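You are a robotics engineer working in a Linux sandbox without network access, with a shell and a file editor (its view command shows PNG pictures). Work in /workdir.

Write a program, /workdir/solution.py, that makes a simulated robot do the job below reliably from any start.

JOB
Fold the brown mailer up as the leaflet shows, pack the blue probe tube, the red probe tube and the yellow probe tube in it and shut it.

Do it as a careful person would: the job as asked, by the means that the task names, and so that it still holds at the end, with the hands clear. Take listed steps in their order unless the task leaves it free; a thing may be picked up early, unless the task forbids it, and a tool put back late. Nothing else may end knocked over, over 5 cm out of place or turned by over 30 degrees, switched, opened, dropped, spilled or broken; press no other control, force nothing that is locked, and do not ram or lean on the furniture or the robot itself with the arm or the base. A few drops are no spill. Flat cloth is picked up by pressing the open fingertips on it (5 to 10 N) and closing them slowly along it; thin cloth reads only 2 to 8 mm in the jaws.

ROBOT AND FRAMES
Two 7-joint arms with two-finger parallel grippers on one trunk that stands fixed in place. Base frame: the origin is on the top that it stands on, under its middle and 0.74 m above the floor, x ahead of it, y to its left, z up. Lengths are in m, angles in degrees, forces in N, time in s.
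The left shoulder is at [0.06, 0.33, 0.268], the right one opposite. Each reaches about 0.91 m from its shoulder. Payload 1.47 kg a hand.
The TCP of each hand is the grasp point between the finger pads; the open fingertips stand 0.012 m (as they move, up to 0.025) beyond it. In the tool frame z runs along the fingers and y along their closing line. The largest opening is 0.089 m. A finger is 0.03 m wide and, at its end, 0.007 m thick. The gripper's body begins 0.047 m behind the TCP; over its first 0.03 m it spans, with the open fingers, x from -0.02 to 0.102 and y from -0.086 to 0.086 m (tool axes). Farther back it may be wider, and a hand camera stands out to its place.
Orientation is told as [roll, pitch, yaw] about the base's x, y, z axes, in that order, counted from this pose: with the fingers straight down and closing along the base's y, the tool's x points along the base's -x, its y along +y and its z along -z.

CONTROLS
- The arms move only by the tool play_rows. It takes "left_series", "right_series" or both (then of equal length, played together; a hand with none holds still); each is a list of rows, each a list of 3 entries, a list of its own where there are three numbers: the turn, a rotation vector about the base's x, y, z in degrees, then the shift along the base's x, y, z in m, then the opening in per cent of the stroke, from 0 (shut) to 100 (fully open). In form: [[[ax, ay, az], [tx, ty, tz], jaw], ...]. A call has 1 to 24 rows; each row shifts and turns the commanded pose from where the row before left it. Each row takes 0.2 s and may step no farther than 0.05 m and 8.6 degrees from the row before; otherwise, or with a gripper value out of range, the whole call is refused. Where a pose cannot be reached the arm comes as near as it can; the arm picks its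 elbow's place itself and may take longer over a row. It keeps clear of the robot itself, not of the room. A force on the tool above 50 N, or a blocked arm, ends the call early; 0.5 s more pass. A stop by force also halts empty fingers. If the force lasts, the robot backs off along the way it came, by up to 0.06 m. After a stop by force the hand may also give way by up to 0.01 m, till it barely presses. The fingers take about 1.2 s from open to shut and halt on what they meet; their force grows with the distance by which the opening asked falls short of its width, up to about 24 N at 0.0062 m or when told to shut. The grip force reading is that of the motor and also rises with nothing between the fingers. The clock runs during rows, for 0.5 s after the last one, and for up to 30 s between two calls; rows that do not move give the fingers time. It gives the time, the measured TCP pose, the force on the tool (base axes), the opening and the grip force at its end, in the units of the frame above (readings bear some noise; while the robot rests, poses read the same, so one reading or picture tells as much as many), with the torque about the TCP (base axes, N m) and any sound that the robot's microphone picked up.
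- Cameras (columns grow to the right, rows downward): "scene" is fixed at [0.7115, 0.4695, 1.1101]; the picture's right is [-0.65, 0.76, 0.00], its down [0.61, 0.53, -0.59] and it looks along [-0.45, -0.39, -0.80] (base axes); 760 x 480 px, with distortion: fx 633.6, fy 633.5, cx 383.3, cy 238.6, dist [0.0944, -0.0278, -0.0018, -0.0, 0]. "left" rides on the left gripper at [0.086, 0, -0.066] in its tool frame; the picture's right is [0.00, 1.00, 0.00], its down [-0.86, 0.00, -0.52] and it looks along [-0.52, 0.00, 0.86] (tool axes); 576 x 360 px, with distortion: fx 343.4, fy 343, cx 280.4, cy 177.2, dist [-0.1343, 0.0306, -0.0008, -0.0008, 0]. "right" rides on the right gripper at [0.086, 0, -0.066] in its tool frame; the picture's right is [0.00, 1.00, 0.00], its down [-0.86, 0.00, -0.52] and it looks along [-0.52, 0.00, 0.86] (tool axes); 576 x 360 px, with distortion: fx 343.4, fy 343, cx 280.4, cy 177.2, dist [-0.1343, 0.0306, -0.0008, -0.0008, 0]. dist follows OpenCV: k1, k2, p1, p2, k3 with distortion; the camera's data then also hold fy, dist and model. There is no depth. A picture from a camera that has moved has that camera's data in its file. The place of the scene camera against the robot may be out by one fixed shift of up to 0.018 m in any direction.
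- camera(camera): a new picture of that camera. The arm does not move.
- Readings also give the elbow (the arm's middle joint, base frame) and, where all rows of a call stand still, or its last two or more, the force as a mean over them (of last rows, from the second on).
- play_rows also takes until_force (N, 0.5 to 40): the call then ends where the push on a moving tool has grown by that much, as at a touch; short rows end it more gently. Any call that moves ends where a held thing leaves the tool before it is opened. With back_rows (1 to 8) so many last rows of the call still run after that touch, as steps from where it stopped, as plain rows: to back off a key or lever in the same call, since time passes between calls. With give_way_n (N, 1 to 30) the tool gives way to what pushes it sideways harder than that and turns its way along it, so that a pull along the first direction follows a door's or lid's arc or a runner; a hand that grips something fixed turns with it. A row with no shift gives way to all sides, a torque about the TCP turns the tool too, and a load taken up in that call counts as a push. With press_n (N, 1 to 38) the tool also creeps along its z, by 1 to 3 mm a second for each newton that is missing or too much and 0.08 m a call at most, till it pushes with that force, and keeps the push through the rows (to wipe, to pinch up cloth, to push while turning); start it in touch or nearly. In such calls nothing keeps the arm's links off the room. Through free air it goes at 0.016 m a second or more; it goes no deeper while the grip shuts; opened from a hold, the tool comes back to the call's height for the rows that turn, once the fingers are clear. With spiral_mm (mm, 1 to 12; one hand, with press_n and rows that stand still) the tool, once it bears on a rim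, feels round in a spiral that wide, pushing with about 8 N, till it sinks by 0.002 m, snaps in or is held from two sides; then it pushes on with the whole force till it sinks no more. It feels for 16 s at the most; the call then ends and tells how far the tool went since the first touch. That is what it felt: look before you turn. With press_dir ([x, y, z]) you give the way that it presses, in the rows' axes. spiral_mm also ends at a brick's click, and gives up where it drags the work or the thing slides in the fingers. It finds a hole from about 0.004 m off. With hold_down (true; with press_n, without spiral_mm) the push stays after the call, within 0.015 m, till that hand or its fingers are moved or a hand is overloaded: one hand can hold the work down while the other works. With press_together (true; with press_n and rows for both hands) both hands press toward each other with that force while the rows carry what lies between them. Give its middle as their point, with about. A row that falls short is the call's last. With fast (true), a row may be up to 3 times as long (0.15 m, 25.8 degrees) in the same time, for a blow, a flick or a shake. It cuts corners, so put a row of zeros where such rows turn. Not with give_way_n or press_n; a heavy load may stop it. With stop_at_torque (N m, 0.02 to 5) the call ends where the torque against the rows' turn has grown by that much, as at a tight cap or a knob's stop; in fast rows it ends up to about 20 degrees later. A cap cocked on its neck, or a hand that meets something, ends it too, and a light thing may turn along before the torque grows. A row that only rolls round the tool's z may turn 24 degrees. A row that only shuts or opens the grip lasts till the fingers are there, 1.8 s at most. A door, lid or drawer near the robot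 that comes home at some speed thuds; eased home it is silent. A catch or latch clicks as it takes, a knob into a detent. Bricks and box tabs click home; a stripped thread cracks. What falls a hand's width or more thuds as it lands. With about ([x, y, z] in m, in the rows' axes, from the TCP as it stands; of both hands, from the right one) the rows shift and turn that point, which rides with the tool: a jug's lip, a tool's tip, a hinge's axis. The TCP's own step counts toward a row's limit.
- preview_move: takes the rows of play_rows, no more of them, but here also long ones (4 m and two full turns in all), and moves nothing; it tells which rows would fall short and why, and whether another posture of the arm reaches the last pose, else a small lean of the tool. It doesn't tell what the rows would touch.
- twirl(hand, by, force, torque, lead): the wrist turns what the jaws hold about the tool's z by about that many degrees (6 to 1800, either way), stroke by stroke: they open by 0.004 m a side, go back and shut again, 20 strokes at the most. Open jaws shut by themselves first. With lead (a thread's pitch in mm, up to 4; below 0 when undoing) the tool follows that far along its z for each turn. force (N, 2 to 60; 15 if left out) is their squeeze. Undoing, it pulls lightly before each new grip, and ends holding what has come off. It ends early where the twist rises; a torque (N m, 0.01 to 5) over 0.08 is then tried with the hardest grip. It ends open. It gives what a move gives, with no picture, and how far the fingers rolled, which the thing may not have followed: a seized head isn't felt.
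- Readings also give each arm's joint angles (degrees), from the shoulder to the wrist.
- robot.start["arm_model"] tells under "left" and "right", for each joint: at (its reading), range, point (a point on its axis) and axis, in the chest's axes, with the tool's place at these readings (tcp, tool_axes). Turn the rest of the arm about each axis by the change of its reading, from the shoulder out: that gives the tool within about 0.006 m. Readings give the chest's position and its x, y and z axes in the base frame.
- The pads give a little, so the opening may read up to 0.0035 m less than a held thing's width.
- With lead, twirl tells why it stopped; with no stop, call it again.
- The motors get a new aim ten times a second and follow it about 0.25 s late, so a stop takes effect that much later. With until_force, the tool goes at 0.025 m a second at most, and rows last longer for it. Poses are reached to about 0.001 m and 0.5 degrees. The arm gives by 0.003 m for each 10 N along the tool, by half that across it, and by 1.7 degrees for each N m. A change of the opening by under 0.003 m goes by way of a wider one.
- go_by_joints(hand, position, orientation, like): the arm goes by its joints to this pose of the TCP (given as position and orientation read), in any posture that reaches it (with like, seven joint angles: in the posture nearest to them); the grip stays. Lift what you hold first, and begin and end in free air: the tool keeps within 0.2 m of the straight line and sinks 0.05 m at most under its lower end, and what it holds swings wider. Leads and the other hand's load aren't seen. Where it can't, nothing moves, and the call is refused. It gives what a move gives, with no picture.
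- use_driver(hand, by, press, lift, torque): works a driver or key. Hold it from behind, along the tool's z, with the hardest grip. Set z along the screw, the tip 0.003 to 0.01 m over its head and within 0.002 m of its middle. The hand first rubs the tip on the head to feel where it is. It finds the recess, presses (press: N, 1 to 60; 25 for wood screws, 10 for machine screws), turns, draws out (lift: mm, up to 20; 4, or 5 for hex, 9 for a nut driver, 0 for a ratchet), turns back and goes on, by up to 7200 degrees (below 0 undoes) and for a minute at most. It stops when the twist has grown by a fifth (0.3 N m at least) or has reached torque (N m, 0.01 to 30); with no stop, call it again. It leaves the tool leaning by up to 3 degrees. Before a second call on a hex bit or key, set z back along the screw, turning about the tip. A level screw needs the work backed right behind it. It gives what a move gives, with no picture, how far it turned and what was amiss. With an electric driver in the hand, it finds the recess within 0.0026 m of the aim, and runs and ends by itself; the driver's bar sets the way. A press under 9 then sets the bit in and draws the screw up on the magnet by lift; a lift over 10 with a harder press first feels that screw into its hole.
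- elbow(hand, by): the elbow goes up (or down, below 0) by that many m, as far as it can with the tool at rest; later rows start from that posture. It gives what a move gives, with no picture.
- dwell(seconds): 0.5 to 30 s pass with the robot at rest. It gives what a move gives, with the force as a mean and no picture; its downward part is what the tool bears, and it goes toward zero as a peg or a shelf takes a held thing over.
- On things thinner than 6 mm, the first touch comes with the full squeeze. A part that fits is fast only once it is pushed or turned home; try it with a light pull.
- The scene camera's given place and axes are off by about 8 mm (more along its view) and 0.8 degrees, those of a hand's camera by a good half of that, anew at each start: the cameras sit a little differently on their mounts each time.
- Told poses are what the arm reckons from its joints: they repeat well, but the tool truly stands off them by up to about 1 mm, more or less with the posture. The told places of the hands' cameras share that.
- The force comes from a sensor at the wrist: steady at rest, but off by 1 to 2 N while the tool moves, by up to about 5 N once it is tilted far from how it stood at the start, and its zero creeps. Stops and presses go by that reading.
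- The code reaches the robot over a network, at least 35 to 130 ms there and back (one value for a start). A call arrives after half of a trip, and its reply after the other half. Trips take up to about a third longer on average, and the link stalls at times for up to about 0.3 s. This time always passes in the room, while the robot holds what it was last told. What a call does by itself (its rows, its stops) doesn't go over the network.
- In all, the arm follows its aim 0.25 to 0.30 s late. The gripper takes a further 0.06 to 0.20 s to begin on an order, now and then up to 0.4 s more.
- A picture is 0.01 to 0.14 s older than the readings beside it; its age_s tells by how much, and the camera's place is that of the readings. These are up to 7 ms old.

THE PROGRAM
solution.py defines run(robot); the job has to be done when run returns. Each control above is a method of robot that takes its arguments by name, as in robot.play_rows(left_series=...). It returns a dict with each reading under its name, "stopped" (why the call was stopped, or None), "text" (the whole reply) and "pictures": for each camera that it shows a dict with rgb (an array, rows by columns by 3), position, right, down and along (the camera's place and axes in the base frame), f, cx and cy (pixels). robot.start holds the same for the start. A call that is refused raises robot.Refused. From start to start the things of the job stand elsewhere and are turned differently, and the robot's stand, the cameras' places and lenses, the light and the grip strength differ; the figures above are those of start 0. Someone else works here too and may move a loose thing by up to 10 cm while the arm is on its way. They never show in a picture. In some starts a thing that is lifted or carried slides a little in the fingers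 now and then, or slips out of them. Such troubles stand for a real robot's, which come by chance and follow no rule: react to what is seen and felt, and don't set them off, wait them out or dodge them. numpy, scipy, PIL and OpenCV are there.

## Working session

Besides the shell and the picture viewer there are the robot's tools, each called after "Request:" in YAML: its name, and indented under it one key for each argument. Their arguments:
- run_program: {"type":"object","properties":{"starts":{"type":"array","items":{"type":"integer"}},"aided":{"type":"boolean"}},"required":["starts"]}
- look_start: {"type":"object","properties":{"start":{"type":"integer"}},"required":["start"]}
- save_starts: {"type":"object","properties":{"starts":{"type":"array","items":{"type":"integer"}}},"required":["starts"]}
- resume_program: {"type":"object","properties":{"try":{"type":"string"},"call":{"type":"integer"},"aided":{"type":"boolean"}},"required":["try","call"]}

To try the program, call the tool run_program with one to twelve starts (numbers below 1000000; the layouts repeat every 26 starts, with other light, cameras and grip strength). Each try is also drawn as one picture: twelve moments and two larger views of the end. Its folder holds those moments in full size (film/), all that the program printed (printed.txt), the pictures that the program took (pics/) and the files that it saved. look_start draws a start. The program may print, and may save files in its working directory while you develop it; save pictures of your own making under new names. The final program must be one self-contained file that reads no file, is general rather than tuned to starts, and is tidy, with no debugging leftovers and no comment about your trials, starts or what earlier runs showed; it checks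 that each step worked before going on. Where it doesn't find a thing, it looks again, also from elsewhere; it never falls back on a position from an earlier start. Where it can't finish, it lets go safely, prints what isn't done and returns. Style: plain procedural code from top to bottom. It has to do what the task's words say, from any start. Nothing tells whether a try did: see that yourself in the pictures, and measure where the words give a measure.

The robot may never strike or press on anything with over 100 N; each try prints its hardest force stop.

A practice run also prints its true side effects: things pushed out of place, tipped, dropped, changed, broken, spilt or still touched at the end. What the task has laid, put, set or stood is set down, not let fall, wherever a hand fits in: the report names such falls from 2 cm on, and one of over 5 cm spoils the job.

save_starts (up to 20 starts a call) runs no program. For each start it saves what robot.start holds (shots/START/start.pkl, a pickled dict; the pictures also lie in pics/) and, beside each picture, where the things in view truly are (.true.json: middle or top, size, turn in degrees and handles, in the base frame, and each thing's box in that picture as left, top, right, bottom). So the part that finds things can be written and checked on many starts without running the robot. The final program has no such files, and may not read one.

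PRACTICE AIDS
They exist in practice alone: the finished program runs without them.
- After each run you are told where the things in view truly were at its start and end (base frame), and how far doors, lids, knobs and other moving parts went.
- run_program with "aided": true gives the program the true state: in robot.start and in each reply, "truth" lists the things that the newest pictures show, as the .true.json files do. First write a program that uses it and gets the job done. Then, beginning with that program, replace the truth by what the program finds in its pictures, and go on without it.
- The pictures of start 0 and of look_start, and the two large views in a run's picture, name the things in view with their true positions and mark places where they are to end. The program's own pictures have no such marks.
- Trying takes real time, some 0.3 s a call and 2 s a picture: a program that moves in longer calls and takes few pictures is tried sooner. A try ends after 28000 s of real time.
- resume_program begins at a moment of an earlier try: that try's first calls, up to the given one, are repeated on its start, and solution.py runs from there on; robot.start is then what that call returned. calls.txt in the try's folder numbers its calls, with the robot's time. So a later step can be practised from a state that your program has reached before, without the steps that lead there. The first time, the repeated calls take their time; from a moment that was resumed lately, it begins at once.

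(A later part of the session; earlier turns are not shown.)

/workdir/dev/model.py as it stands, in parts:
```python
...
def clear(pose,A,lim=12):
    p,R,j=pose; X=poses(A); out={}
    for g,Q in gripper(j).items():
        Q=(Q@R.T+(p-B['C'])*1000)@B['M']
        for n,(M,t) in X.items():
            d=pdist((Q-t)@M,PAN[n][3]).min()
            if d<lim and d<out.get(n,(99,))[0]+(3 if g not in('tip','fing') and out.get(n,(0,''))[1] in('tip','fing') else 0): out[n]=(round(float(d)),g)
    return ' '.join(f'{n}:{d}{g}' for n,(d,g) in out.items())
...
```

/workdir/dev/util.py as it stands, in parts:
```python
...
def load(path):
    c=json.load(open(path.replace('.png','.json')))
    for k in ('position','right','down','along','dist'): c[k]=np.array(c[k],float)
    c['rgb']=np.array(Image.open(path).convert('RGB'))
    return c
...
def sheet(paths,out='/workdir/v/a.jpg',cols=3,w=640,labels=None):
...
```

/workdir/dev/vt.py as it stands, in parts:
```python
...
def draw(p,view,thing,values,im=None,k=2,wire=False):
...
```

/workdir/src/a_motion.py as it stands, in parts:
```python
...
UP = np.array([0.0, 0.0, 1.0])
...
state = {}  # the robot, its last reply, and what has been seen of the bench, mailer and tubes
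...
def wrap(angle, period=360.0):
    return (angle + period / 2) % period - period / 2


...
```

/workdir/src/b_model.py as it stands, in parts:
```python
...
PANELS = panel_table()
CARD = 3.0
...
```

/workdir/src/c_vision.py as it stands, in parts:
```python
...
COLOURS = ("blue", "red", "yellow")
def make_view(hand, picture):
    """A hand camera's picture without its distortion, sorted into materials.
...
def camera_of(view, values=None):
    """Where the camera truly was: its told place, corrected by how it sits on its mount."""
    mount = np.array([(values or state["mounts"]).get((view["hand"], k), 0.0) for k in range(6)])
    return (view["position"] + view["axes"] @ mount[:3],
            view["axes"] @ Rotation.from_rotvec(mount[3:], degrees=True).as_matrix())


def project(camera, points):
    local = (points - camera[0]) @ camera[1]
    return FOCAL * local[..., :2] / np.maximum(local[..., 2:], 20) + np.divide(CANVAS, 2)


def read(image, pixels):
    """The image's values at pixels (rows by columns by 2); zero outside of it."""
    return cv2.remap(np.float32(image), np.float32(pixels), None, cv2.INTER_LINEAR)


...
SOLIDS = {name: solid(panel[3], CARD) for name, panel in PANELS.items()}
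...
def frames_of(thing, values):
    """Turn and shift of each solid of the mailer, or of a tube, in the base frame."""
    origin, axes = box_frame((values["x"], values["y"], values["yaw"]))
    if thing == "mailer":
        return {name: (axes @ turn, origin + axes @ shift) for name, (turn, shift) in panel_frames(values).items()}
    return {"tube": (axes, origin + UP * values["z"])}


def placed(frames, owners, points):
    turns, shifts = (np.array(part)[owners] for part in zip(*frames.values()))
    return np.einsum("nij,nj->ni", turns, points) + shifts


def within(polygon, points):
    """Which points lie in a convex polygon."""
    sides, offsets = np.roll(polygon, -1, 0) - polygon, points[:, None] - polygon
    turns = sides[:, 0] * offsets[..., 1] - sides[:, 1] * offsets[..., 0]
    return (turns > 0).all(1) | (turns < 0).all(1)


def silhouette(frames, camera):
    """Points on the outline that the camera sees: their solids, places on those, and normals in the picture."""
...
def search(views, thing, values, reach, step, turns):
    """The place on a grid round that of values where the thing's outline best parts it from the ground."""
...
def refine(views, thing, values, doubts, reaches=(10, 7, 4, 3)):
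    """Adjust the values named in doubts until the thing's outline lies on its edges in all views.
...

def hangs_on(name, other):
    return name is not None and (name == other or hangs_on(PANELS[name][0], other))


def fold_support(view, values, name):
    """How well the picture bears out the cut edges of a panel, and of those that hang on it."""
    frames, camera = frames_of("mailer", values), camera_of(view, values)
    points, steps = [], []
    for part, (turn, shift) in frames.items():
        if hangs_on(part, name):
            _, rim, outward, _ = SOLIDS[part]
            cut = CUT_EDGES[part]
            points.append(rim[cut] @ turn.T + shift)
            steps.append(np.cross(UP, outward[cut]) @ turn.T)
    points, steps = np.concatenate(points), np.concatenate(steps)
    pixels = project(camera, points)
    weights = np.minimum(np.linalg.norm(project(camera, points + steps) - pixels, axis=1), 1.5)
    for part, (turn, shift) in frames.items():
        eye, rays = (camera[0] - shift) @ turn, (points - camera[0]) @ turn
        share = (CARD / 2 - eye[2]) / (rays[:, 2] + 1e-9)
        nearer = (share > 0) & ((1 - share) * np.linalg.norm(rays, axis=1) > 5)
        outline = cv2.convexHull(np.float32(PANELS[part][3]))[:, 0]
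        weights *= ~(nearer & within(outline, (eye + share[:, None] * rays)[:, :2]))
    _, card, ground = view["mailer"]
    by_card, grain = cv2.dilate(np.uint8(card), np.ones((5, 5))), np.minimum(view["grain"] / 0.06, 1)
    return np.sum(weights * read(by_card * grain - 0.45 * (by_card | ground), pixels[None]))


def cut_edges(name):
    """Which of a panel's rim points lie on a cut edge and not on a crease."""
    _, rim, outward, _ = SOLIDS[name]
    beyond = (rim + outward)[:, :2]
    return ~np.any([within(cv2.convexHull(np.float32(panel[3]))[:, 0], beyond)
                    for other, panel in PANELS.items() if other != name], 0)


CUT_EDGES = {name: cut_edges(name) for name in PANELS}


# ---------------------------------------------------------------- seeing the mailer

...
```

View /workdir/start0/pics/000_scene.png

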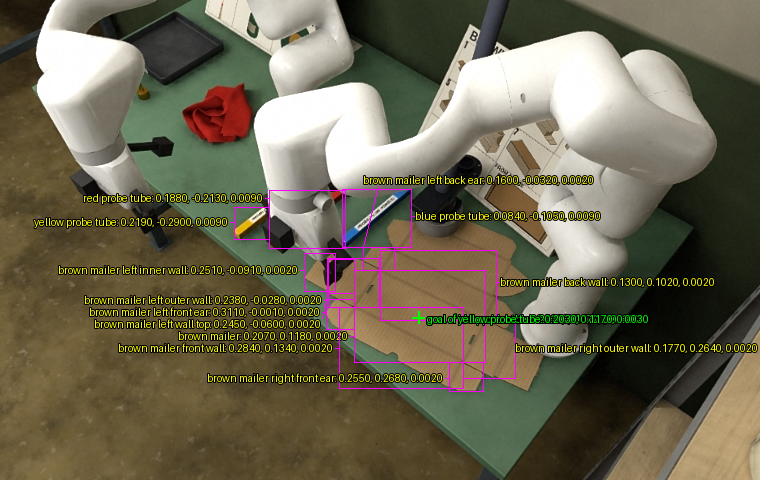

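```bash
cd /workdir/dev; python3 v2.py '04[78]_*' 2>&1 | tail -120; cat util.py
```

```text
047_5.01 m    2  1.1  1.0 -0.7 sh 0.93 sd 0.3 0.4 0.1 be+ 90/0? 0.2s
047_5.02 m  205 -0.4  0.7 -0.1 sh 0.91 sd 0.3 0.2 0.1 0.3s
047_5.03 m  205 -0.1  0.3  0.2 sh 0.92 sd 0.4 0.2 0.1 be- -3/85 0.3s
047_5.04 m  205  0.4  0.1 -0.0 sh 0.95 sd 0.3 0.2 0.1 0.3s
047_5.05 m  205  0.6  0.3 -0.1 sh 0.96 sd 0.3 0.2 0.2 0.3s
047_5.06 m    0  0.5  1.5 -0.1 sh 0.95 sd 0.3 0.5 0.2 w- 123/92 0.3s
047_5.07 m    0  0.5  1.0 -0.3 sh 0.96 sd 0.3 0.7 0.3 w+ 81/3? w- 123/92 0.3s
047_5.10 m    3  0.1  1.3 -0.3 sh 0.95 sd 0.3 0.4 0.2 w- 117/92 0.3s
047_5.13 i    3 -0.6 -0.4 -0.3 sh 0.86 sd 0.2 0.7 0.1 w- 96/92 0.3s
047_5.14 i    3 -0.7 -0.4 -0.3 sh 0.84 sd 0.2 0.7 0.1 w- 97/92 0.3s
047_5.18 i    3 -0.7 -0.2 -0.3 sh 0.88 sd 0.2 0.7 0.1 w- 96/92 0.3s
047_5.19 i    3 -0.7 -0.3 -0.2 sh 0.85 sd 0.2 0.7 0.2 w- 98/92 0.3s
047_5.23 i    3 -0.6 -0.1 -0.3 sh 0.87 sd 0.2 0.7 0.1 w- 96/92 0.3s
047_5.24 m   90 -0.1  1.3 -0.4 sh 0.96 sd 0.2 0.2 0.2 0.3s
047_5.25 l   90 -0.4  1.3 -0.2 sh 0.61 sd 0.8 0.4 0.1 w- 98/92 0.3s
047_5.26 l   90 -0.7 -10.6 -0.4 sh 0.33 sd 0.8 0.4 0.2 back 82/87 tuck 57/53 w+ 123/83 w- 114/92 0.3s
047_5.27 l   90 -0.3  1.7 -0.2 sh 0.78 sd 0.8 0.4 0.1 0.1s
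047_5.28 m   90  0.4  1.4 -0.1 sh 0.98 sd 0.2 0.2 0.1 w+ 83/89 0.1s
048_11.02 m  100  1.5  1.2 -0.6 sh 0.84 sd 0.3 0.4 0.2 0.4s
048_11.03 m  102 -0.5  1.4 -0.4 sh 0.92 sd 0.2 0.3 0.1 0.2s
048_11.04 m  102 -0.6  1.0 -0.2 sh 0.98 sd 0.2 0.4 0.1 0.2s
048_11.05 m  -90 -0.7  0.2 -0.2 sh 0.85 sd 0.3 0.3 0.1 0.2s
048_11.06 m  -90 -0.9 -0.4  0.0 sh 0.92 sd 0.2 0.4 0.1 0.2s
048_11.07 m    0 -1.0  0.0  0.1 sh 0.91 sd 0.4 0.4 0.1 0.3s
048_11.08 m   -1  0.7 -0.1  0.2 sh 0.94 sd 0.4 0.3 0.1 fe+ 87/92 be+ 84/-0? 0.3s
048_11.09 m    0 -0.0  0.2 -0.6 sh 0.87 sd 0.5 0.3 0.1 fe+ 87/92 be+ 90/-0? 0.3s
048_11.10 m    1  0.5 -0.0  0.2 sh 0.95 sd 0.3 0.4 0.1 be+ 90/-0? 0.1s
048_11.11 m  205 -0.7 -1.2 -0.0 sh 0.96 sd 0.4 0.2 0.1 be+ 90/-0? 0.3s
048_11.12 m  205 -0.5 -0.9 -0.1 sh 0.95 sd 0.3 0.2 0.1 be+ 90/-0? fe- 84/80 0.3s
048_11.13 m  206  3.6  1.8 -0.4 sh 0.72 sd 0.4 0.3 0.1 be+ 90/-0? be- 84/89 0.3s
048_19.02 m   75  2.2  0.1 -0.0 sh 0.73 sd 0.4 0.4 0.2 0.4s
048_19.03 m   78  2.5  0.7 -0.9 sh 0.70 sd 0.4 0.5 0.2 0.2s
048_19.04 m   78  0.3  0.1 -0.3 sh 0.84 sd 0.2 0.4 0.1 front 56/81 0.2s
048_19.05 m  -90  0.1  0.9 -0.7 sh 0.81 sd 0.3 0.3 0.1 0.2s
048_19.06 m  -90  0.6 -0.1 -0.6 sh 0.75 sd 0.2 0.5 0.1 back 56/82 0.2s
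048_19.07 m    0  0.1  0.6 -0.1 sh 0.91 sd 0.5 0.4 0.1 0.3s
048_19.08 m    0  1.3  0.7 -0.7 sh 0.94 sd 0.4 0.3 0.1 fe+ 90/93 be+ 84/-0? 0.3s
048_19.09 m    2  1.1  1.4 -0.2 sh 0.88 sd 0.5 0.3 0.1 fe+ 90/93 be+ 87/-0? 0.3s
048_19.10 m    2  0.4  1.2  0.3 sh 0.67 sd 0.5 0.4 0.1 fe+ 25/87 be+ 88/85 0.3s
048_19.11 m    1  1.3  0.6  0.1 sh 0.96 sd 0.2 0.4 0.1 fe+ 48/87 be+ 46/85? 0.3s
048_2.02 m   74  1.8  1.1  0.1 sh 0.82 sd 0.4 0.4 0.1 0.4s
048_2.03 m   77  0.8  1.1  0.2 sh 0.78 sd 0.4 0.5 0.1 0.2s
048_2.04 m   78 -0.0  0.5 -0.0 sh 0.74 sd 0.3 0.3 0.1 0.2s
048_2.05 m   78  0.0  0.1  0.3 sh 0.86 sd 0.2 0.4 0.1 0.2s
048_2.06 m  -90 -1.0  1.0 -0.1 sh 0.88 sd 0.3 0.3 0.1 0.2s
048_2.07 m  -90 -0.6  2.0  0.5 sh 0.92 sd 0.2 0.5 0.1 0.2s
048_2.08 m    0 -0.7  0.3  0.3 sh 0.92 sd 0.4 0.3 0.1 0.3s
048_2.09 m    0  0.8  0.3 -0.2 sh 0.90 sd 0.3 0.3 0.1 fe+ 87/93 be+ 84/-0? 0.3s
048_2.10 m    2  1.0  0.7 -0.2 sh 0.87 sd 0.4 0.3 0.1 be+ 87/-0? 0.3s
048_2.11 m    2  1.2  0.8 -0.3 sh 0.95 sd 0.3 0.3 0.1 be+ 90/-0? 0.1s
048_21.02 m   74 -0.1  0.4 -0.3 sh 0.86 sd 0.3 0.3 0.1 0.4s
048_21.03 m   76  0.4  0.5 -0.3 sh 0.82 sd 0.3 0.4 0.1 0.2s
048_21.04 m   76 -0.3  0.5 -0.0 sh 0.88 sd 0.2 0.4 0.1 0.2s
048_21.05 m  -90 -1.3  0.4  0.2 sh 0.87 sd 0.3 0.3 0.1 0.2s
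048_21.06 m  -90 -0.8  0.4 -0.3 sh 0.89 sd 0.2 0.5 0.1 0.2s
048_21.07 m    0 -1.5  0.1  0.3 sh 0.90 sd 0.3 0.4 0.1 0.3s
048_21.08 m    0 -0.2  0.6 -0.0 sh 0.91 sd 0.4 0.3 0.1 fe+ 87/91 be+ 84/-0? 0.3s
048_21.09 m    1  0.2  0.7 -0.2 sh 0.87 sd 0.5 0.3 0.1 fe+ 87/91 be+ 87/-0? 0.3s
048_21.10 m    2  0.2  0.1 -0.2 sh 0.95 sd 0.3 0.4 0.1 be+ 90/-0? 0.1s
048_21.11 m  205  0.3 -0.2  0.5 sh 0.93 sd 0.5 0.3 0.1 0.3s
048_21.12 m  205  0.1 -0.1  0.3 sh 0.91 sd 0.4 0.2 0.1 fe- 81/-1? 0.3s
048_21.13 m  206  0.6 -0.1 -0.2 sh 0.97 sd 0.3 0.2 0.1 fe- 90/-1? be- 90/-0? 0.3s
048_21.14 m  206  0.2 -0.3 -0.3 sh 0.96 sd 0.3 0.2 0.2 fe- 90/-1? be- 90/-0? 0.3s
048_21.15 m    0  1.0  1.3 -0.2 sh 0.95 sd 0.3 0.7 0.3 w- 87/91 0.3s
048_21.16 m    0  0.1 -0.2 -0.1 sh 0.94 sd 0.3 0.7 0.3 w+ 81/4? w- 69/91 0.3s
048_21.20 i    3 -0.8  0.0 -0.1 sh 0.92 sd 0.2 0.8 0.1 w- 96/91 0.3s
048_21.21 i    3 -0.9 -0.7 -0.0 sh 0.91 sd 0.2 0.8 0.1 w- 98/91 0.3s
048_21.26 i    3 -0.9 -0.5 -0.1 sh 0.89 sd 0.2 0.8 0.1 w- 98/91 0.3s
048_21.27 i    3 -1.0 -0.1 -0.1 sh 0.91 sd 0.2 0.8 0.1 w- 98/91 0.3s
048_21.32 i    3 -1.0 -0.2 -0.1 sh 0.91 sd 0.2 0.8 0.1 w- 98/91 0.3s
048_21.33 m   90 -0.0  1.4  0.2 sh 0.96 sd 0.2 0.2 0.2 0.3s
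048_21.34 l   90 -0.5  0.3  0.0 sh 0.61 sd 1.1 0.3 0.2 w- 96/91 0.3s
048_21.35 l   90 24.5  1.2 -0.5 sh 0.54 sd 1.3 0.4 0.2 back 77/85 lid -2/1 tuck 63/55 w- 54/91 0.3s
048_21.36 l   91  0.8  1.5 -0.5 sh 0.78 sd 0.9 0.4 0.1 0.1s
048_21.37 m   91 -0.4  1.0 -0.4 sh 0.98 sd 0.2 0.3 0.1 w+ 83/89 0.1s
import numpy as np, json, cv2, pickle, glob, os
from PIL import Image, ImageDraw
def load(path):
    c=json.load(open(path.replace('.png','.json')))
    for k in ('position','right','down','along','dist'): c[k]=np.array(c[k],float)
    c['rgb']=np.array(Image.open(path).convert('RGB'))
    return c
def proj(c,P):
    d=np.asarray(P,float)-c['position']
    z=d@c['along']; x=d@c['right']/z; y=d@c['down']/z
    k1,k2,p1,p2,k3=c['dist']; r=x*x+y*y; g=1+k1*r+k2*r*r+k3*r**3
    xd=x*g+2*p1*x*y+p2*(r+2*x*x); yd=y*g+p1*(r+2*y*y)+2*p2*x*y
    return np.stack([c['f']*xd+c['cx'],c['fy']*yd+c['cy']],-1)
def ortho(c,x0,x1,y0,y1,z,res):
    xs=np.arange(x1,x0,-res); ys=np.arange(y1,y0,-res)
    X,Y=np.meshgrid(xs,ys,indexing='ij')
    uv=proj(c,np.stack([X,Y,0*X+z],-1)).astype(np.float32)
    return cv2.remap(c['rgb'],uv[...,0],uv[...,1],cv2.INTER_CUBIC)
def sheet(paths,out='/workdir/v/a.jpg',cols=3,w=640,labels=None):
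    ims=[Image.open(p).convert('RGB') if isinstance(p,str) else Image.fromarray(p) for p in paths]
    h=int(w*ims[0].height/ims[0].width); rows=(len(ims)+cols-1)//cols
    S=Image.new('RGB',(w*cols,h*rows))
    for i,a in enumerate(ims):
        a=a.resize((w,h),Image.LANCZOS)
        t=labels[i] if labels else (os.path.basename(paths[i]) if isinstance(paths[i],str) else str(i))
        ImageDraw.Draw(a).text((4,2),t,fill='yellow',font_size=16)
        S.paste(a,(w*(i%cols),h*(i//cols)))
    S.save(out,quality=88)
```

```bash
cd /workdir/dev; python3 v2.py '04[78]_*' 048_19.04 048_19.06 047_5.03 047_5.26 >/dev/null; cp ../v/a.jpg ../v/b.jpg
```

```text
(no output)
```

View /workdir/v/b.jpg

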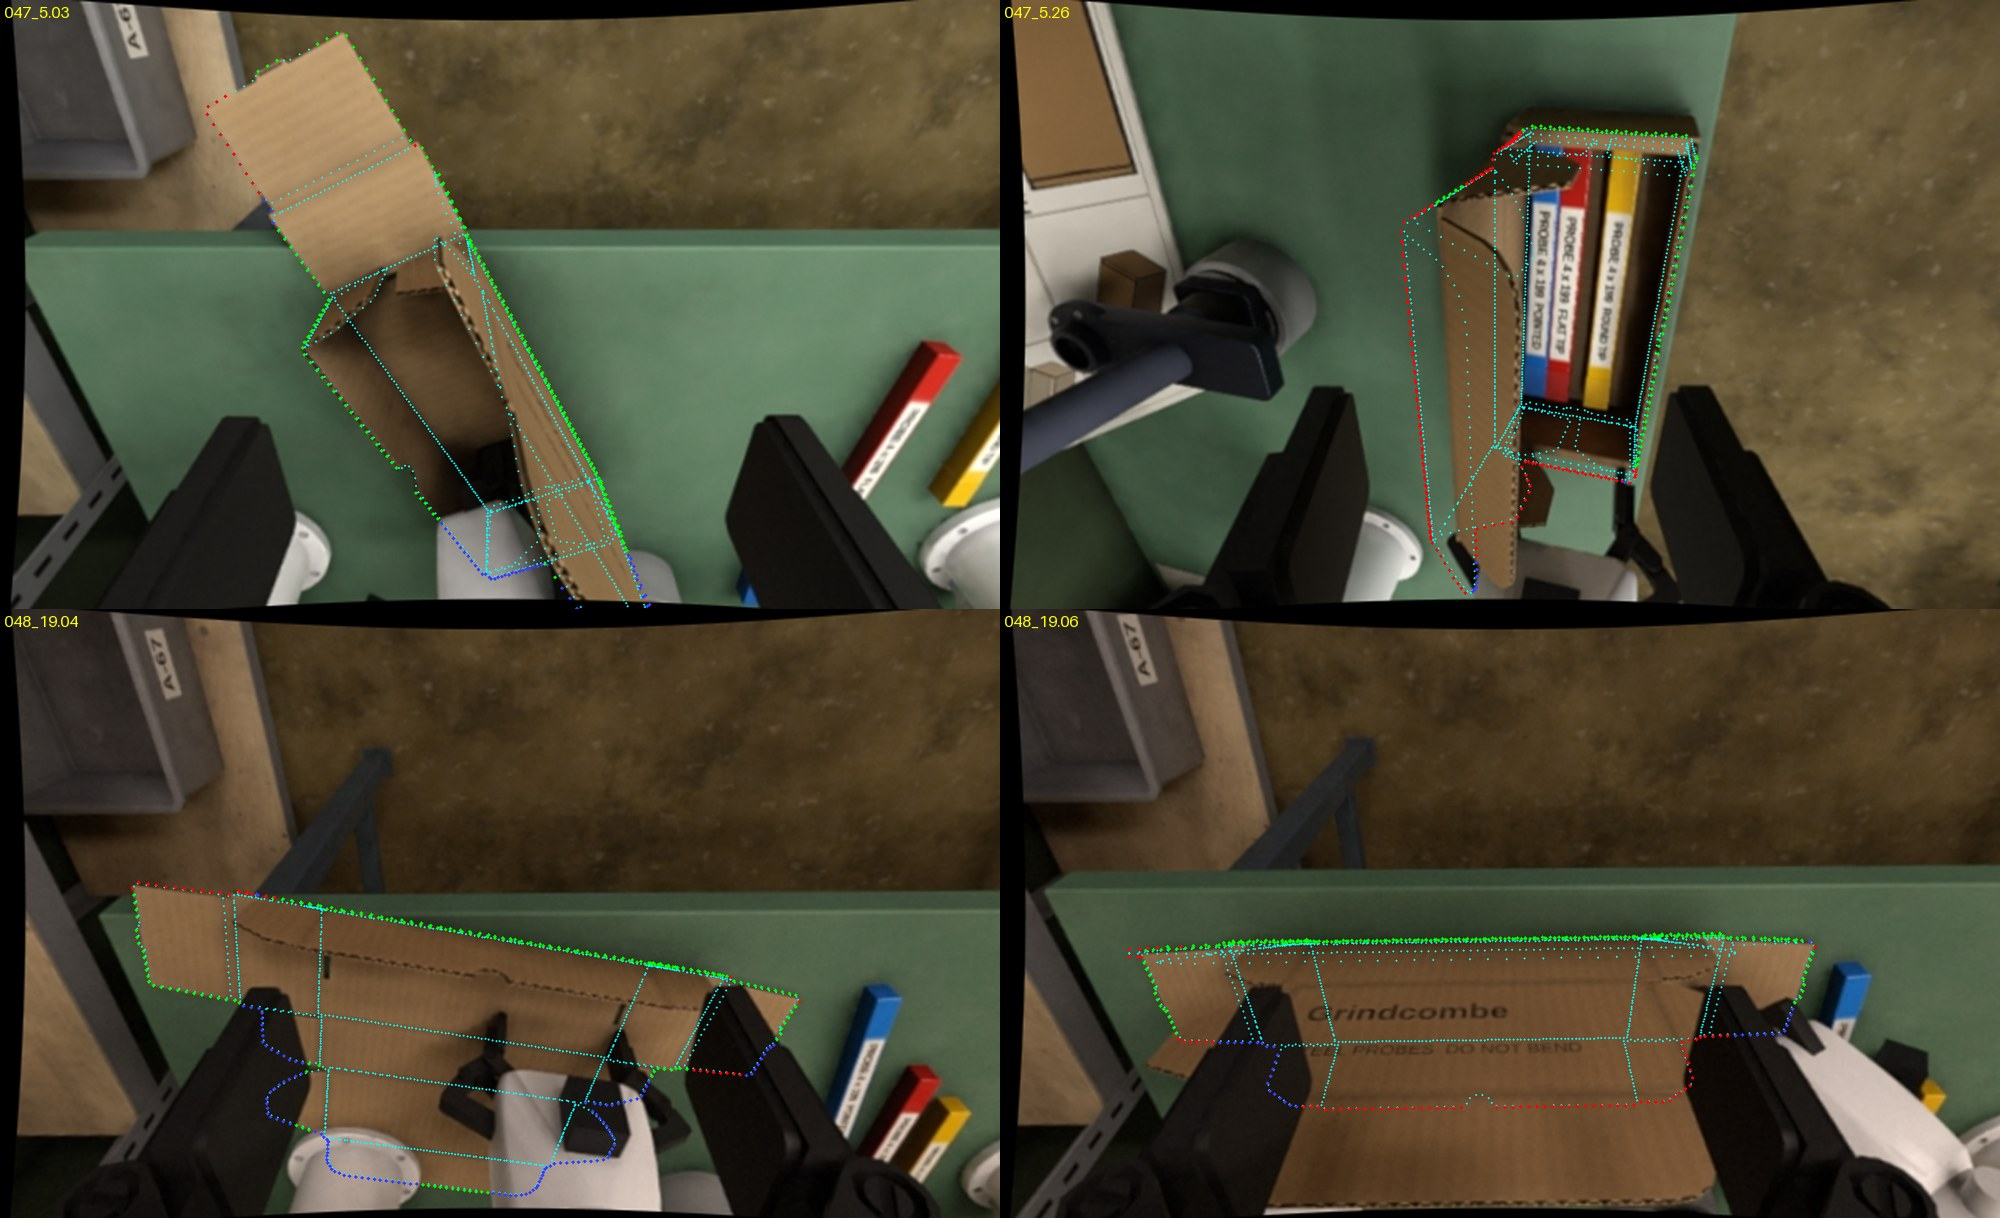

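```bash
cd /workdir; cat runs/047_start5/printed.txt | cut -c1-220; echo; cat runs/048_start21/printed.txt | cut -c1-220
```

```text
 244 c134 255 150 2 off 0 0 0 front=82 back=82 fe+=90 ow+=90 wt+=83 iw+=96 w+=3 
 244 c134 == 4 folding the second side
 276 c149 231 129 205 off -2 4 0 front=90 be+=90 
 310 c163 231 131 205 off 0 2 0 fe-=81 be-=85 
 336 c174 heard: click
 346 c181 232 132 205 off 1 1 0 fe-=89 wt-=87 iw-=92 
 346 c181 == 5 folding the first wing
 369 c192 232 132 205 off 0 0 0 lid=-2 w-=92 
 369 c192 == 6 folding the second wing
 400 c207 254 137 0 off 1 2 0 be-=89 ow-=90 
 419 c214 252 143 3 off -2 6 3 
 419 c214 == 7 packing the tubes
 424 c217 blue 93.0 -120.0 1.0
 434 c224 TROUBLE the tube slipped out of the right hand pack_tubes lay_tube_in lay_tube_in
L_position: [0.5103, 0.22, 0.33]; L_contact_force: [-0.4, -0.7, -0.4]; L_joint angles: [14.7, -3.1, -0.9, 103.6, -0.1, 79.5, 13.8]; R_position: [0.252, 0.1266, 0.1088]; R_contact_force: [-0.7, 0.0, 0.0]; R_joint angles: 
 444 c235 252 142 3 off 0 -1 0 w+=83 
 449 c238 blue 92.0 -101.0 0.0
 468 c252 252 142 3 off 0 0 0 b(15,-1,0) 
 479 c259 252 142 3 off 0 0 0 b(-9,-1,1) 
 481 c261 red 178.0 -173.0 -7.0
 492 c269 red 210.0 -68.0 0.0
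 511 c283 252 142 3 off 0 0 0 b(-13,-0,0) r(14,-1,0) 
 522 c290 252 142 3 off 0 0 0 b(-34,1,0) r(-16,-0,0) 
 525 c292 yellow 231.0 -255.0 -2.0
 538 c300 yellow 210.0 -68.0 0.0
 556 c314 252 142 3 off 0 0 0 b(-35,1,0) r(-17,-0,0) y(14,0,0) 
 556 c314 == 8 shutting the lid
 582 c328 284 46 90 off 1 1 0 be-=91 b(-34,3,-1) r(-16,1,-1) y(14,1,0) 
 586 c331 284 46 90 off 0 0 0 b(-34,3,-1) r(-16,2,-1) y(15,1,0) 
 606 c342 285 47 90 off 1 1 0 back=87 lid=1 tuck=53 b(-34,3,-1) r(-16,1,-1) y(15,1,0) 
 635 c359 287 47 90 off 2 0 0 back=91 lid=92 tuck=88 b(-34,3,-1) r(-16,2,-1) y(14,1,0) 
 644 c365 287 47 90 off 0 0 0 w+=89 b(-34,3,-1) r(-16,2,-1) y(14,1,0) 
 644 c365 done

   0 c0 == 0 finding the mailer and the tubes
  29 c18 [200. 184.  74.] bench 298 479
  29 c18 == 1 folding the front wall
  42 c28 230 187 76 off -18 3 2 
  48 c34 231 188 76 off 1 1 0 
  65 c41 230 189 76 off -1 1 0 front=81 
  65 c41 == 2 folding the back wall
  95 c55 231 166 -90 off -2 1 0 wt+=2 
 118 c63 227 167 -88 off -4 1 2 back=82 
 118 c63 == 3 folding the first side
 145 c77 234 145 0 off 1 0 0 back=79 
 174 c87 234 147 1 off 0 2 1 front=75 back=76 fe+=91 
 197 c97 233 149 2 off -1 2 1 front=81 back=83 w+=4 
 224 c107 heard: click
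 229 c111 236 150 1 off 3 1 -1 iw+=98 
 229 c111 == 4 folding the second side
 262 c127 232 128 205 off -1 3 0 front=90 be+=89 ow+=90 wt+=82 
 295 c141 232 131 206 off 0 3 1 
 316 c148 heard: click
 331 c159 233 132 206 off 1 1 0 front=88 
 331 c159 == 5 folding the first wing
 354 c170 233 132 206 off 0 0 0 lid=-2 w-=92 
 354 c170 == 6 folding the second wing
 386 c185 236 136 0 off 3 1 0 front=90 fe-=89 be-=90 ow-=90 wt-=86 iw-=93 
 405 c192 234 142 3 off -2 6 3 
 405 c192 == 7 packing the tubes
 411 c195 blue 130.0 -103.0 4.0
 430 c210 234 141 3 off 0 -1 0 w+=83 b(14,1,0) 
 442 c217 234 141 3 off 0 0 0 b(-17,-0,-1) 
 445 c219 red 35.0 -153.0 1.0
 458 c227 red 186.0 -71.0 0.0
 477 c242 234 141 3 off 0 0 0 b(-19,-0,-1) r(15,0,0) 
 489 c249 234 141 3 off 0 0 0 b(-34,-0,0) r(-16,-0,0) 
 492 c251 yellow 46.0 -198.0 0.0
 505 c259 yellow 185.0 -69.0 0.0
 524 c274 234 141 3 off 0 0 0 b(-35,-0,0) r(-17,-0,0) y(14,0,0) 
 524 c274 == 8 shutting the lid
 551 c288 233 45 90 off 0 0 0 be-=91 b(-35,1,-1) r(-16,1,0) y(15,0,0) 
 554 c291 233 46 90 off 0 1 0 b(-35,-0,-1) r(-16,-0,0) y(15,0,0) 
 574 c301 233 46 91 off 0 0 1 back=85 lid=1 tuck=55 b(-35,2,-1) r(-16,1,-1) y(15,1,0) 
 604 c318 235 47 91 off 2 1 0 back=91 lid=91 tuck=88 wt+=81 b(-35,2,-1) r(-17,1,-1) y(15,1,0) 
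 613 c324 235 47 91 off 0 0 0 w+=89 b(-35,2,-1) r(-17,1,-1) y(14,1,0) 
 613 c324 done
```

```bash
cd /workdir; python3 - <<'EOF'
s=open('src/c_vision.py').read()
i=s.index('def hangs_on')
s=s[:i]+'''def hangs_on(name, other):
    return name is not None and (name == other or hangs_on(PANELS[name][0], other))


def cut_edges(frames, camera, parts):
    """Pixels along the cut edges of the named panels, weighted by how well the camera sees each."""
    flat = {name: cv2.convexHull(np.float32(panel[3]))[:, 0] for name, panel in PANELS.items()}
    points, steps = [], []
    for part in parts:
        (turn, shift), (_, rim, outward, _) = frames[part], SOLIDS[part]
        cut = ~np.any([within(flat[name], (rim + outward)[:, :2]) for name in PANELS if name != part], 0)
        points.append(rim[cut] @ turn.T + shift)
        steps.append(np.cross(UP, outward[cut]) @ turn.T)
    points, steps = np.concatenate(points), np.concatenate(steps)
    pixels = project(camera, points)
    weights = np.minimum(np.linalg.norm(project(camera, points + steps) - pixels, axis=1), 1.5)
    for part, (turn, shift) in frames.items():
        eye, rays = (camera[0] - shift) @ turn, (points - camera[0]) @ turn
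        share = (CARD / 2 - eye[2]) / (rays[:, 2] + 1e-9)
        nearer = (share > 0) & ((1 - share) * np.linalg.norm(rays, axis=1) > 5)
        weights *= ~(nearer & within(flat[part], (eye + share[:, None] * rays)[:, :2]))
    return pixels, weights


def scan_fold(view, values, name, angles):
    """For each angle of a fold, how well the picture shows the cut edges that swing with it."""
    camera, frames = camera_of(view, values), frames_of("mailer", values)
    swinging = [part for part in PANELS if hangs_on(part, name)]
    rest = {part: frame for part, frame in frames.items() if part not in swinging}
    _, card, ground = view["mailer"]
    by_card = cv2.dilate(np.uint8(card), np.ones((5, 5)))
    evidence = by_card * np.minimum(view["grain"] / 0.06, 1) - 0.45 * (by_card | ground)
    # Edges that the other panels account for are no evidence.
    pixels, weights = cut_edges(frames, camera, rest)
    outline = project(camera, placed(rest, *silhouette(rest, camera)[:2]))
    known = np.zeros(card.shape, np.uint8)
    for pixel in np.clip(np.concatenate([pixels[weights > 0], outline]), -99, 999).astype(int):
        cv2.circle(known, pixel.tolist(), 5, 1, -1)
    evidence = np.where(known, np.minimum(evidence, 0), evidence)
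    support = []
    for angle in angles:
        pixels, weights = cut_edges(frames_of("mailer", {**values, name: angle}), camera, swinging)
        support.append(np.sum(weights * read(evidence, pixels[None])))
    return np.array(support)


# ---------------------------------------------------------------- seeing the mailer

PLACE = ("x", "y", "yaw")
SIDE_WALL = ("outer wall", "wall top", "inner wall")


def fit_mailer(view, watched, held=False):
    """The mailer's place and folds in a view, and the share of its outline that bears them out."""
    values = {**state["mounts"], **state["folds"], **dict(zip(PLACE, state["place"]))}
    doubts = {name: 2.5 for name, fold in state["folds"].items() if fold > 20 and name[0] not in SIDE_WALL}
    doubts.update({"lid": 1.0, "tuck": 1.0}, **dict(zip(PLACE, (0.1, 0.1, 0.05) if held else (8, 8, 4))))
    starts = [values]
    if not held:
        starts.append(search([view], "mailer", values, 126, 9, np.arange(-40, 41, 4.0)))
        starts = [search([view], "mailer", start, 16, 4, np.arange(-6, 7, 2.0)) for start in starts]
    fits = [refine([view], "mailer", start, doubts) for start in starts]
    settled = fits[-1][0] if fits[-1][1] > fits[0][1] + 0.08 else fits[0][0]
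    for name in watched:
        angles = np.arange(-6, 112, 3.0)
        support = scan_fold(view, settled, name, angles)
        LOG.append((name, angles[np.argmax(support)], support.max(), support[np.abs(angles - values[name]) < 12].max()))
        if support.max() > 2:
            settled[name] = values[name] = angles[np.argmax(support)]
    return refine([view], "mailer", {**values, **{key: settled[key] for key in PLACE}}, doubts, (7, 4, 3))
LOG = []
'''
open('src/c_vision.py','w').write(s)
EOF
cat > dev/v2.py <<'EOF'
from vt import *
M=pickle.load(open('/workdir/v/mounts.pkl','rb')); ims=[]; lab=[]
def short(k): return k if isinstance(k, str) else ''.join(w[0] for w in k[0].split()) + '+-'[k[1] < 0]
show=sys.argv[2:]
for d in sorted(glob.glob('/workdir/runs/'+sys.argv[1])):
  last=None
  for f in sorted(glob.glob(d+'/look*.pkl')):
    l=pickle.load(open(f,'rb'))
    if l['kind'] not in('mailer','lid','inside'): continue
    state.clear(); state.update(l['prior']); state['mounts']=M[d.split('start')[1]]; h,p=l['pics'][0]; t0=time.time(); view=make_view(h,p)
    T=l['true']; F=state['folds']; W=[]
    for sd in(1,-1):
        near=abs(wrap(state['place'][2]-(0 if sd>0 else 205)))<30 and l['kind']=='mailer'
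        if sd in state['locked']: F['outer wall',sd]=89.5;F['wall top',sd]=84;F['inner wall',sd]=95.5; F['front ear',sd]=F['back ear',sd]=90
        elif F['back']>60 and near: W+=[('front ear',sd),('back ear',sd)]
        if len(state['locked'])==2 and F['lid']<50 and near: W.append(('wing',sd))
    if F['back']<20: W.append('front')
    elif abs(wrap(state['place'][2]+90))<30: W.append('back')
    if l['kind']=='lid' and F['lid']<50: W.append('tuck')
    if l['kind']=='lid': state['place']=last
    LOG.clear()
    v,sh,sd=fit_mailer(view,W,l['kind']=='lid')
    last=np.array([v[k] for k in PLACE])
    e=last-T['place']; e[2]=wrap(e[2])
    bad=[f"{short(k)} {v[k]:.0f}/{T['folds'][k]:.0f}"+('' if k in T['seen'] else '?') for k in PANELS if (k in W or k in sd) and abs(v[k]-T['folds'][k])>(3 if k in T['seen'] else 12)]
    tag=d[-11:].strip('/')[:3]+'_'+d.split('start')[1]+'.'+f[-6:-4]
    print(tag,l['kind'][0],'%4.0f'%state['place'][2],*['%4.1f'%x for x in e],'sh %.2f'%sh,*bad,'|',*['%s %.0f:%.0f/%.0f'%(short(a[0]),*a[1:]) for a in LOG],'%.1fs'%(time.time()-t0))
    if tag in show: ims.append(draw(p,view,'mailer',v,wire=True)); lab.append(tag)
if ims: sheet(ims,cols=2,w=1000,labels=lab)
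EOF
cd dev; python3 v2.py '04[78]_*'
```

```text
047_5.01 m    2  1.1  1.0 -0.7 sh 0.93 be+ 90/0? | 0.6s
047_5.02 m  205 -0.3  0.6 -0.1 sh 0.91 | fe- 0:6/6 be- 0:5/5 0.7s
047_5.03 m  205 -0.1  0.3  0.2 sh 0.91 | fe- 84:9/9 be- 84:4/4 0.6s
047_5.04 m  205  0.4  0.1  0.0 sh 0.94 w- -3/0 | w- -3:7/7 0.5s
047_5.05 m  205  0.6  0.3 -0.1 sh 0.96 | w- 93:12/12 0.6s
047_5.06 m    0  0.6  1.3  0.0 sh 0.96 | w+ 6:10/10 0.6s
047_5.07 m    0  0.5  0.9 -0.3 sh 0.96 w+ 81/3? | w+ 81:11/11 0.6s
047_5.10 m    3 -0.0  1.3 -0.3 sh 0.95 | w+ 81:12/12 0.6s
047_5.13 i    3 -0.6 -0.3 -0.4 sh 0.81 | 0.5s
047_5.14 i    3 -0.7 -0.3 -0.3 sh 0.83 | 0.5s
047_5.18 i    3 -0.7 -0.2 -0.3 sh 0.84 | 0.5s
047_5.19 i    3 -0.6 -0.5 -0.3 sh 0.84 | 0.5s
047_5.23 i    3 -0.6 -0.0 -0.3 sh 0.84 | 0.5s
047_5.24 m   90 -0.1  1.3 -0.3 sh 0.96 | 0.5s
047_5.25 l   90 -0.1  1.3 -0.3 sh 0.60 | tuck 3:25/25 0.2s
047_5.26 l   90 -1.1  0.4 -0.3 sh 0.59 tuck 57/53 | tuck 57:22/22 0.2s
047_5.27 l   90 -3.1  0.4 -0.3 sh 0.77 | 0.1s
047_5.28 m   90  0.4  1.4 -0.1 sh 0.98 w+ 83/89 | 0.5s
048_11.02 m  100 -0.4  0.8 -0.4 sh 0.93 | front 0:33/33 0.6s
048_11.03 m  102 -0.5  1.4 -0.4 sh 0.92 | front 0:34/34 0.6s
048_11.04 m  102 -0.6  1.0 -0.2 sh 0.98 | front 81:34/34 0.6s
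048_11.05 m  -90 -0.7  0.2 -0.2 sh 0.85 | front 84:26/26 0.6s
048_11.06 m  -90 -0.9 -0.4  0.0 sh 0.92 | back 81:31/31 0.7s
048_11.07 m    0 -2.0  0.1  0.1 sh 0.87 | fe+ -3:6/6 be+ -3:5/5 0.7s
048_11.08 m   -1  0.7 -0.1  0.2 sh 0.94 fe+ 87/92 be+ 84/-0? | fe+ 87:7/7 be+ 84:7/7 0.7s
048_11.09 m    0 -0.0  0.2 -0.6 sh 0.87 fe+ 87/92 be+ 90/-0? | fe+ 87:7/7 be+ 90:6/6 0.6s
048_11.10 m    1  0.5 -0.0  0.2 sh 0.95 be+ 90/-0? | 0.5s
048_11.11 m  205 -0.7 -1.2  0.0 sh 0.96 be+ 90/-0? | fe- 0:6/6 be- 6:5/5 0.6s
048_11.12 m  205 -0.4 -0.9 -0.1 sh 0.95 be+ 90/-0? fe- 84/80 be- 78/-0? | fe- 84:9/9 be- 78:4/4 0.6s
048_11.13 m  206  3.6  1.8 -0.4 sh 0.72 be+ 90/-0? | fe- 90:3/3 be- 111:1/0 0.6s
048_19.02 m   75  2.2  0.1 -0.0 sh 0.73 | front 3:33/33 0.6s
048_19.03 m   78  2.5  0.7 -0.9 sh 0.70 | front 3:35/35 0.6s
048_19.04 m   78  0.3  0.1 -0.3 sh 0.84 | front 81:29/29 0.6s
048_19.05 m  -90  0.1  0.9 -0.7 sh 0.81 | front 81:26/26 0.6s
048_19.06 m  -90  0.5 -0.4 -0.6 sh 0.89 | back 84:21/21 0.7s
048_19.07 m    0 -0.2  0.6 -0.1 sh 0.86 | fe+ -3:5/5 be+ 0:5/5 0.6s
048_19.08 m    0  1.3  0.7 -0.7 sh 0.94 fe+ 90/93 be+ 84/-0? | fe+ 90:7/7 be+ 84:7/7 0.7s
048_19.09 m    2  1.1  1.4 -0.2 sh 0.88 fe+ 90/93 be+ 87/-0? | fe+ 90:8/8 be+ 87:6/6 0.6s
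048_19.10 m    2  0.8  1.0  0.3 sh 0.68 fe+ 93/87 be+ 88/85 | fe+ 48:-0/-3 be+ 48:-1/-4 0.7s
048_19.11 m    1  1.4  0.5  0.1 sh 0.97 | fe+ 111:1/1 be+ 48:0/0 0.6s
048_2.02 m   74  1.8  1.1  0.1 sh 0.82 | front 3:34/34 0.6s
048_2.03 m   77  0.8  1.1  0.2 sh 0.78 | front 3:36/36 0.6s
048_2.04 m   78 -0.0  0.5 -0.0 sh 0.74 | front 0:36/36 0.6s
048_2.05 m   78  0.0  0.1  0.3 sh 0.86 | front 81:34/34 0.6s
048_2.06 m  -90 -1.0  1.0 -0.1 sh 0.88 | front 84:29/29 0.6s
048_2.07 m  -90 -0.6  2.0  0.5 sh 0.92 | back 81:30/30 0.6s
048_2.08 m    0 -0.7  0.3  0.3 sh 0.92 | fe+ 0:6/6 be+ 0:5/5 0.6s
048_2.09 m    0  0.8  0.3 -0.2 sh 0.90 fe+ 87/93 be+ 84/-0? | fe+ 87:8/8 be+ 84:8/8 0.6s
048_2.10 m    2  1.0  0.7 -0.2 sh 0.87 be+ 87/-0? | fe+ 93:9/9 be+ 87:8/8 0.6s
048_2.11 m    2  1.2  0.8 -0.3 sh 0.95 be+ 90/-0? | 0.5s
048_21.02 m   74 -0.1  0.4 -0.4 sh 0.86 | front 0:35/35 0.6s
048_21.03 m   76  0.4  0.5 -0.3 sh 0.82 | front 3:37/37 0.6s
048_21.04 m   76 -0.3  0.5 -0.0 sh 0.88 | front 81:32/32 0.6s
048_21.05 m  -90 -1.3  0.4  0.2 sh 0.87 | front 84:28/28 0.6s
048_21.06 m  -90 -0.8  0.4 -0.3 sh 0.89 | back 81:21/21 0.7s
048_21.07 m    0 -1.8  0.1  0.3 sh 0.84 | fe+ -3:6/6 be+ -3:5/5 0.7s
048_21.08 m    0 -0.2  0.6 -0.0 sh 0.91 fe+ 87/91 be+ 84/-0? | fe+ 87:7/7 be+ 84:7/7 0.7s
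048_21.09 m    1  0.2  0.7 -0.2 sh 0.87 fe+ 87/91 be+ 87/-0? | fe+ 87:7/7 be+ 87:6/6 0.7s
048_21.10 m    2  0.2  0.1 -0.2 sh 0.95 be+ 90/-0? | 0.6s
048_21.11 m  205 -0.0 -0.3  0.5 sh 0.93 | fe- 0:6/6 be- 6:5/5 0.7s
048_21.12 m  205  0.1 -0.1  0.3 sh 0.92 fe- 81/-1? be- 75/-0? | fe- 81:9/9 be- 75:4/2 0.7s
048_21.13 m  206  0.6 -0.1 -0.2 sh 0.97 fe- 90/-1? be- 90/-0? | w- 0:7/7 0.6s
048_21.14 m  206  0.2 -0.3 -0.3 sh 0.96 fe- 90/-1? be- 90/-0? | w- 93:15/15 0.6s
048_21.15 m    0  1.0  1.4 -0.3 sh 0.93 | w+ 3:12/12 0.6s
048_21.16 m    0  0.0 -0.2 -0.1 sh 0.95 w+ 81/4? | w+ 81:12/12 0.6s
048_21.20 i    3 -0.8  0.2 -0.1 sh 0.90 w+ 88/83 w- 95/91 | 0.5s
048_21.21 i    3 -1.0 -0.2 -0.1 sh 0.89 w- 95/91 | 0.5s
048_21.26 i    3 -0.9 -0.2 -0.1 sh 0.88 w- 95/91 | 0.5s
048_21.27 i    3 -1.0 -0.1 -0.1 sh 0.89 w- 95/91 | 0.5s
048_21.32 i    3 -1.0 -0.1 -0.1 sh 0.90 w- 95/91 | 0.5s
048_21.33 m   90 -0.0  1.4  0.2 sh 0.96 | 0.5s
048_21.34 l   90 -0.0  0.4  0.2 sh 0.60 | tuck 0:26/26 0.2s
048_21.35 l   90 -0.0  0.5 -0.8 sh 0.70 | tuck 54:26/26 0.2s
048_21.36 l   90 -2.0 -0.5 -0.8 sh 0.77 | 0.1s
048_21.37 m   91 -0.4  1.0 -0.4 sh 0.98 w+ 83/89 | 0.5s
```

```bash
cd /workdir; cat >> src/c_vision.py <<'EOF'


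def fit_tube(views, colour, place, reach, height=0.0):
    """The place of a tube that lies within reach of place, and the share of its outline that bears it out."""
    values = {**state["mounts"], **dict(zip(PLACE, place)), "z": height}
    values = search(views, colour, values, reach, 8, np.arange(-88, 90, 4.0))
    values = search(views, colour, values, 15, 3, np.arange(-4, 5, 2.0))
    values, share, _ = refine(views, colour, values, {"x": 10, "y": 10, "yaw": 5}, (6, 4, 3))
    return np.array([values["x"], values["y"], wrap(values["yaw"], 180)]), share


def bench_edge(view, axis, across):
    """How far the bench reaches along x (axis 0) or y (axis 1), going by the lines at across."""
    along = np.arange(200, 700, 2.0)
    points = np.zeros((len(along), len(across), 3))
    points[..., axis], points[..., 1 - axis] = along[:, None], across
    on_bench = read(view["bench"], project(camera_of(view), points)).mean(1) > 0.15
    return along[on_bench].max(initial=0)
EOF
cat > dev/v3.py <<'EOF'
from vt import *
M=pickle.load(open('/workdir/v/mounts.pkl','rb')); ims=[]; lab=[]
show=sys.argv[2:]
for d in sorted(glob.glob('/workdir/runs/'+sys.argv[1])):
  for f in sorted(glob.glob(d+'/look*.pkl')):
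    l=pickle.load(open(f,'rb')); T=l['true']
    tag=d[-11:].strip('/')[:3]+'_'+d.split('start')[1]+'.'+f[-6:-4]
    state.clear(); state.update(l['prior']); state['mounts']=M[d.split('start')[1]]; t0=time.time()
    def err(p,c):
        e=p-T['tubes'][c][:3]; e[2]=wrap(e[2],180); return ' '.join('%.1f'%x for x in e)
    if l['kind']=='survey':
        views=[make_view(h,p) for h,p in l['pics']]; out=[]
        for c in COLOURS:
            p,sh=fit_tube([views[k] for k in(0,4,6)],c,(150,-140,0),200); out.append(f'{c[0]} {err(p,c)} sh {sh:.2f};')
        print(tag,*out,'bench',bench_edge(views[1],0,np.arange(-150,150,5.)),state['bench front'],bench_edge(views[3],1,np.arange(50,290,5.)),round(state['bench left']),'%.1fs'%(time.time()-t0))
        if tag in show:
            for k in(0,4,5,6):
                im=None
                for c in COLOURS: im=draw(l['pics'][k][1],views[k],c,{**state['mounts'],**dict(zip(PLACE,T['tubes'][c])),'z':0},im)
                ims.append(im); lab.append(tag)
    elif l['kind'].startswith('tube'):
        c=l['kind'][5:]; h,pic=l['pics'][0]; view=make_view(h,pic)
        p,sh=fit_tube([view],c,state['tubes'][c],128); print(tag,c,err(p,c),'sh %.2f'%sh,'%.1fs'%(time.time()-t0))
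        if tag in show: ims.append(draw(pic,view,c,{**state['mounts'],**dict(zip(PLACE,p)),'z':0})); lab.append(tag)
    elif l['kind']=='inside':
        h,pic=l['pics'][0]; view=make_view(h,pic); out=[]; im=None
        for c in COLOURS:
            if c in state['tubes']: continue
            p,sh=fit_tube([view],c,state['place'],40,3.); out.append(f'{c[0]} {err(p,c)} sh {sh:.2f};')
            if tag in show: im=draw(pic,view,c,{**state['mounts'],**dict(zip(PLACE,p)),'z':3},im)
        print(tag,'inside',*out)
        if tag in show: ims.append(im); lab.append(tag)
if ims: sheet(ims,cols=2,w=1000,labels=lab)
EOF
cd dev; python3 v3.py '04[378]_*' 048_21.17 048_21.22 048_21.32 048_21.24
```

```text
043_15.01 b -0.5 0.2 -0.5 sh 0.68; r -0.5 0.7 -0.3 sh 0.33; y -0.7 0.8 -0.2 sh 0.26; bench 350.0 348 466.0 472 3.6s
043_21.01 b -1.1 0.2 -0.4 sh 0.62; r -1.8 -1.6 0.8 sh 0.25; y -1.8 -0.7 0.3 sh 0.17; bench 298.0 298 468.0 479 2.9s
043_5.01 b -1.4 -0.0 0.1 sh 0.61; r -1.5 -0.0 0.1 sh 0.31; y -1.4 -2.2 -0.1 sh 0.43; bench 0.0 348 420.0 421 2.8s
047_5.08 blue -0.7 -0.8 0.1 sh 0.56 0.2s
047_5.11 blue -0.9 -1.4 0.0 sh 0.70 0.2s
047_5.13 inside b -4.5 -0.4 0.1 sh 0.34;
047_5.14 inside b -19.0 -1.2 0.4 sh 0.30;
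047_5.15 red -2.1 -0.5 0.1 sh 0.42 0.2s
047_5.16 red -1.1 -1.4 -0.6 sh 0.46 0.2s
047_5.18 inside b -4.1 -1.3 0.0 sh 0.33; r -4.3 -1.2 0.3 sh 0.34;
047_5.19 inside b -2.8 1.0 0.6 sh 0.24; r -4.0 -1.3 -0.3 sh 0.52;
047_5.20 yellow -1.5 -0.9 -0.0 sh 0.43 0.2s
047_5.21 yellow -1.0 -1.2 -0.6 sh 0.43 0.2s
047_5.23 inside b -0.4 -0.7 -0.5 sh 0.19; r -19.1 -1.8 -0.3 sh 0.51; y -4.0 -0.7 -0.2 sh 0.35;
048_11.01 b -0.9 1.0 0.3 sh 0.64; r -1.5 0.1 0.1 sh 0.42; y -1.3 -0.3 -0.5 sh 0.26; bench 348.0 348 468.0 464 2.9s
048_19.01 b -1.5 0.2 -0.2 sh 0.64; r -2.2 0.1 0.9 sh 0.32; y -2.3 4.2 -2.8 sh 0.13; bench 348.0 348 468.0 461 2.8s
048_2.01 b 0.0 0.1 0.3 sh 0.52; r 0.3 -1.2 0.4 sh 0.59; y 1.4 -1.1 -0.0 sh 0.50; bench 396.0 398 516.0 516 2.6s
048_21.01 b -1.1 0.3 -0.4 sh 0.63; r -1.9 -1.4 0.7 sh 0.24; y -1.6 -0.8 0.3 sh 0.17; bench 298.0 298 468.0 479 2.8s
048_21.17 blue -0.2 -0.9 -0.3 sh 0.63 0.2s
048_21.20 inside b -3.5 -0.7 -0.2 sh 0.34;
048_21.21 inside b -3.4 -1.2 0.2 sh 0.43;
048_21.22 red -0.9 -1.3 -0.1 sh 0.44 0.2s
048_21.23 red -0.4 -1.1 0.4 sh 0.47 0.2s
048_21.26 inside b -3.9 -0.7 0.1 sh 0.38; r -3.4 -0.6 0.0 sh 0.35;
048_21.27 inside b -4.3 1.6 0.5 sh 0.23; r -14.1 -0.9 -0.5 sh 0.52;
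048_21.28 yellow -0.7 -1.5 0.3 sh 0.41 0.2s
048_21.29 yellow -0.3 -1.6 0.2 sh 0.43 0.2s
048_21.32 inside b -22.0 0.3 -1.7 sh 0.13; r -22.1 -1.7 -0.4 sh 0.48; y -3.8 -1.1 0.1 sh 0.35;
```

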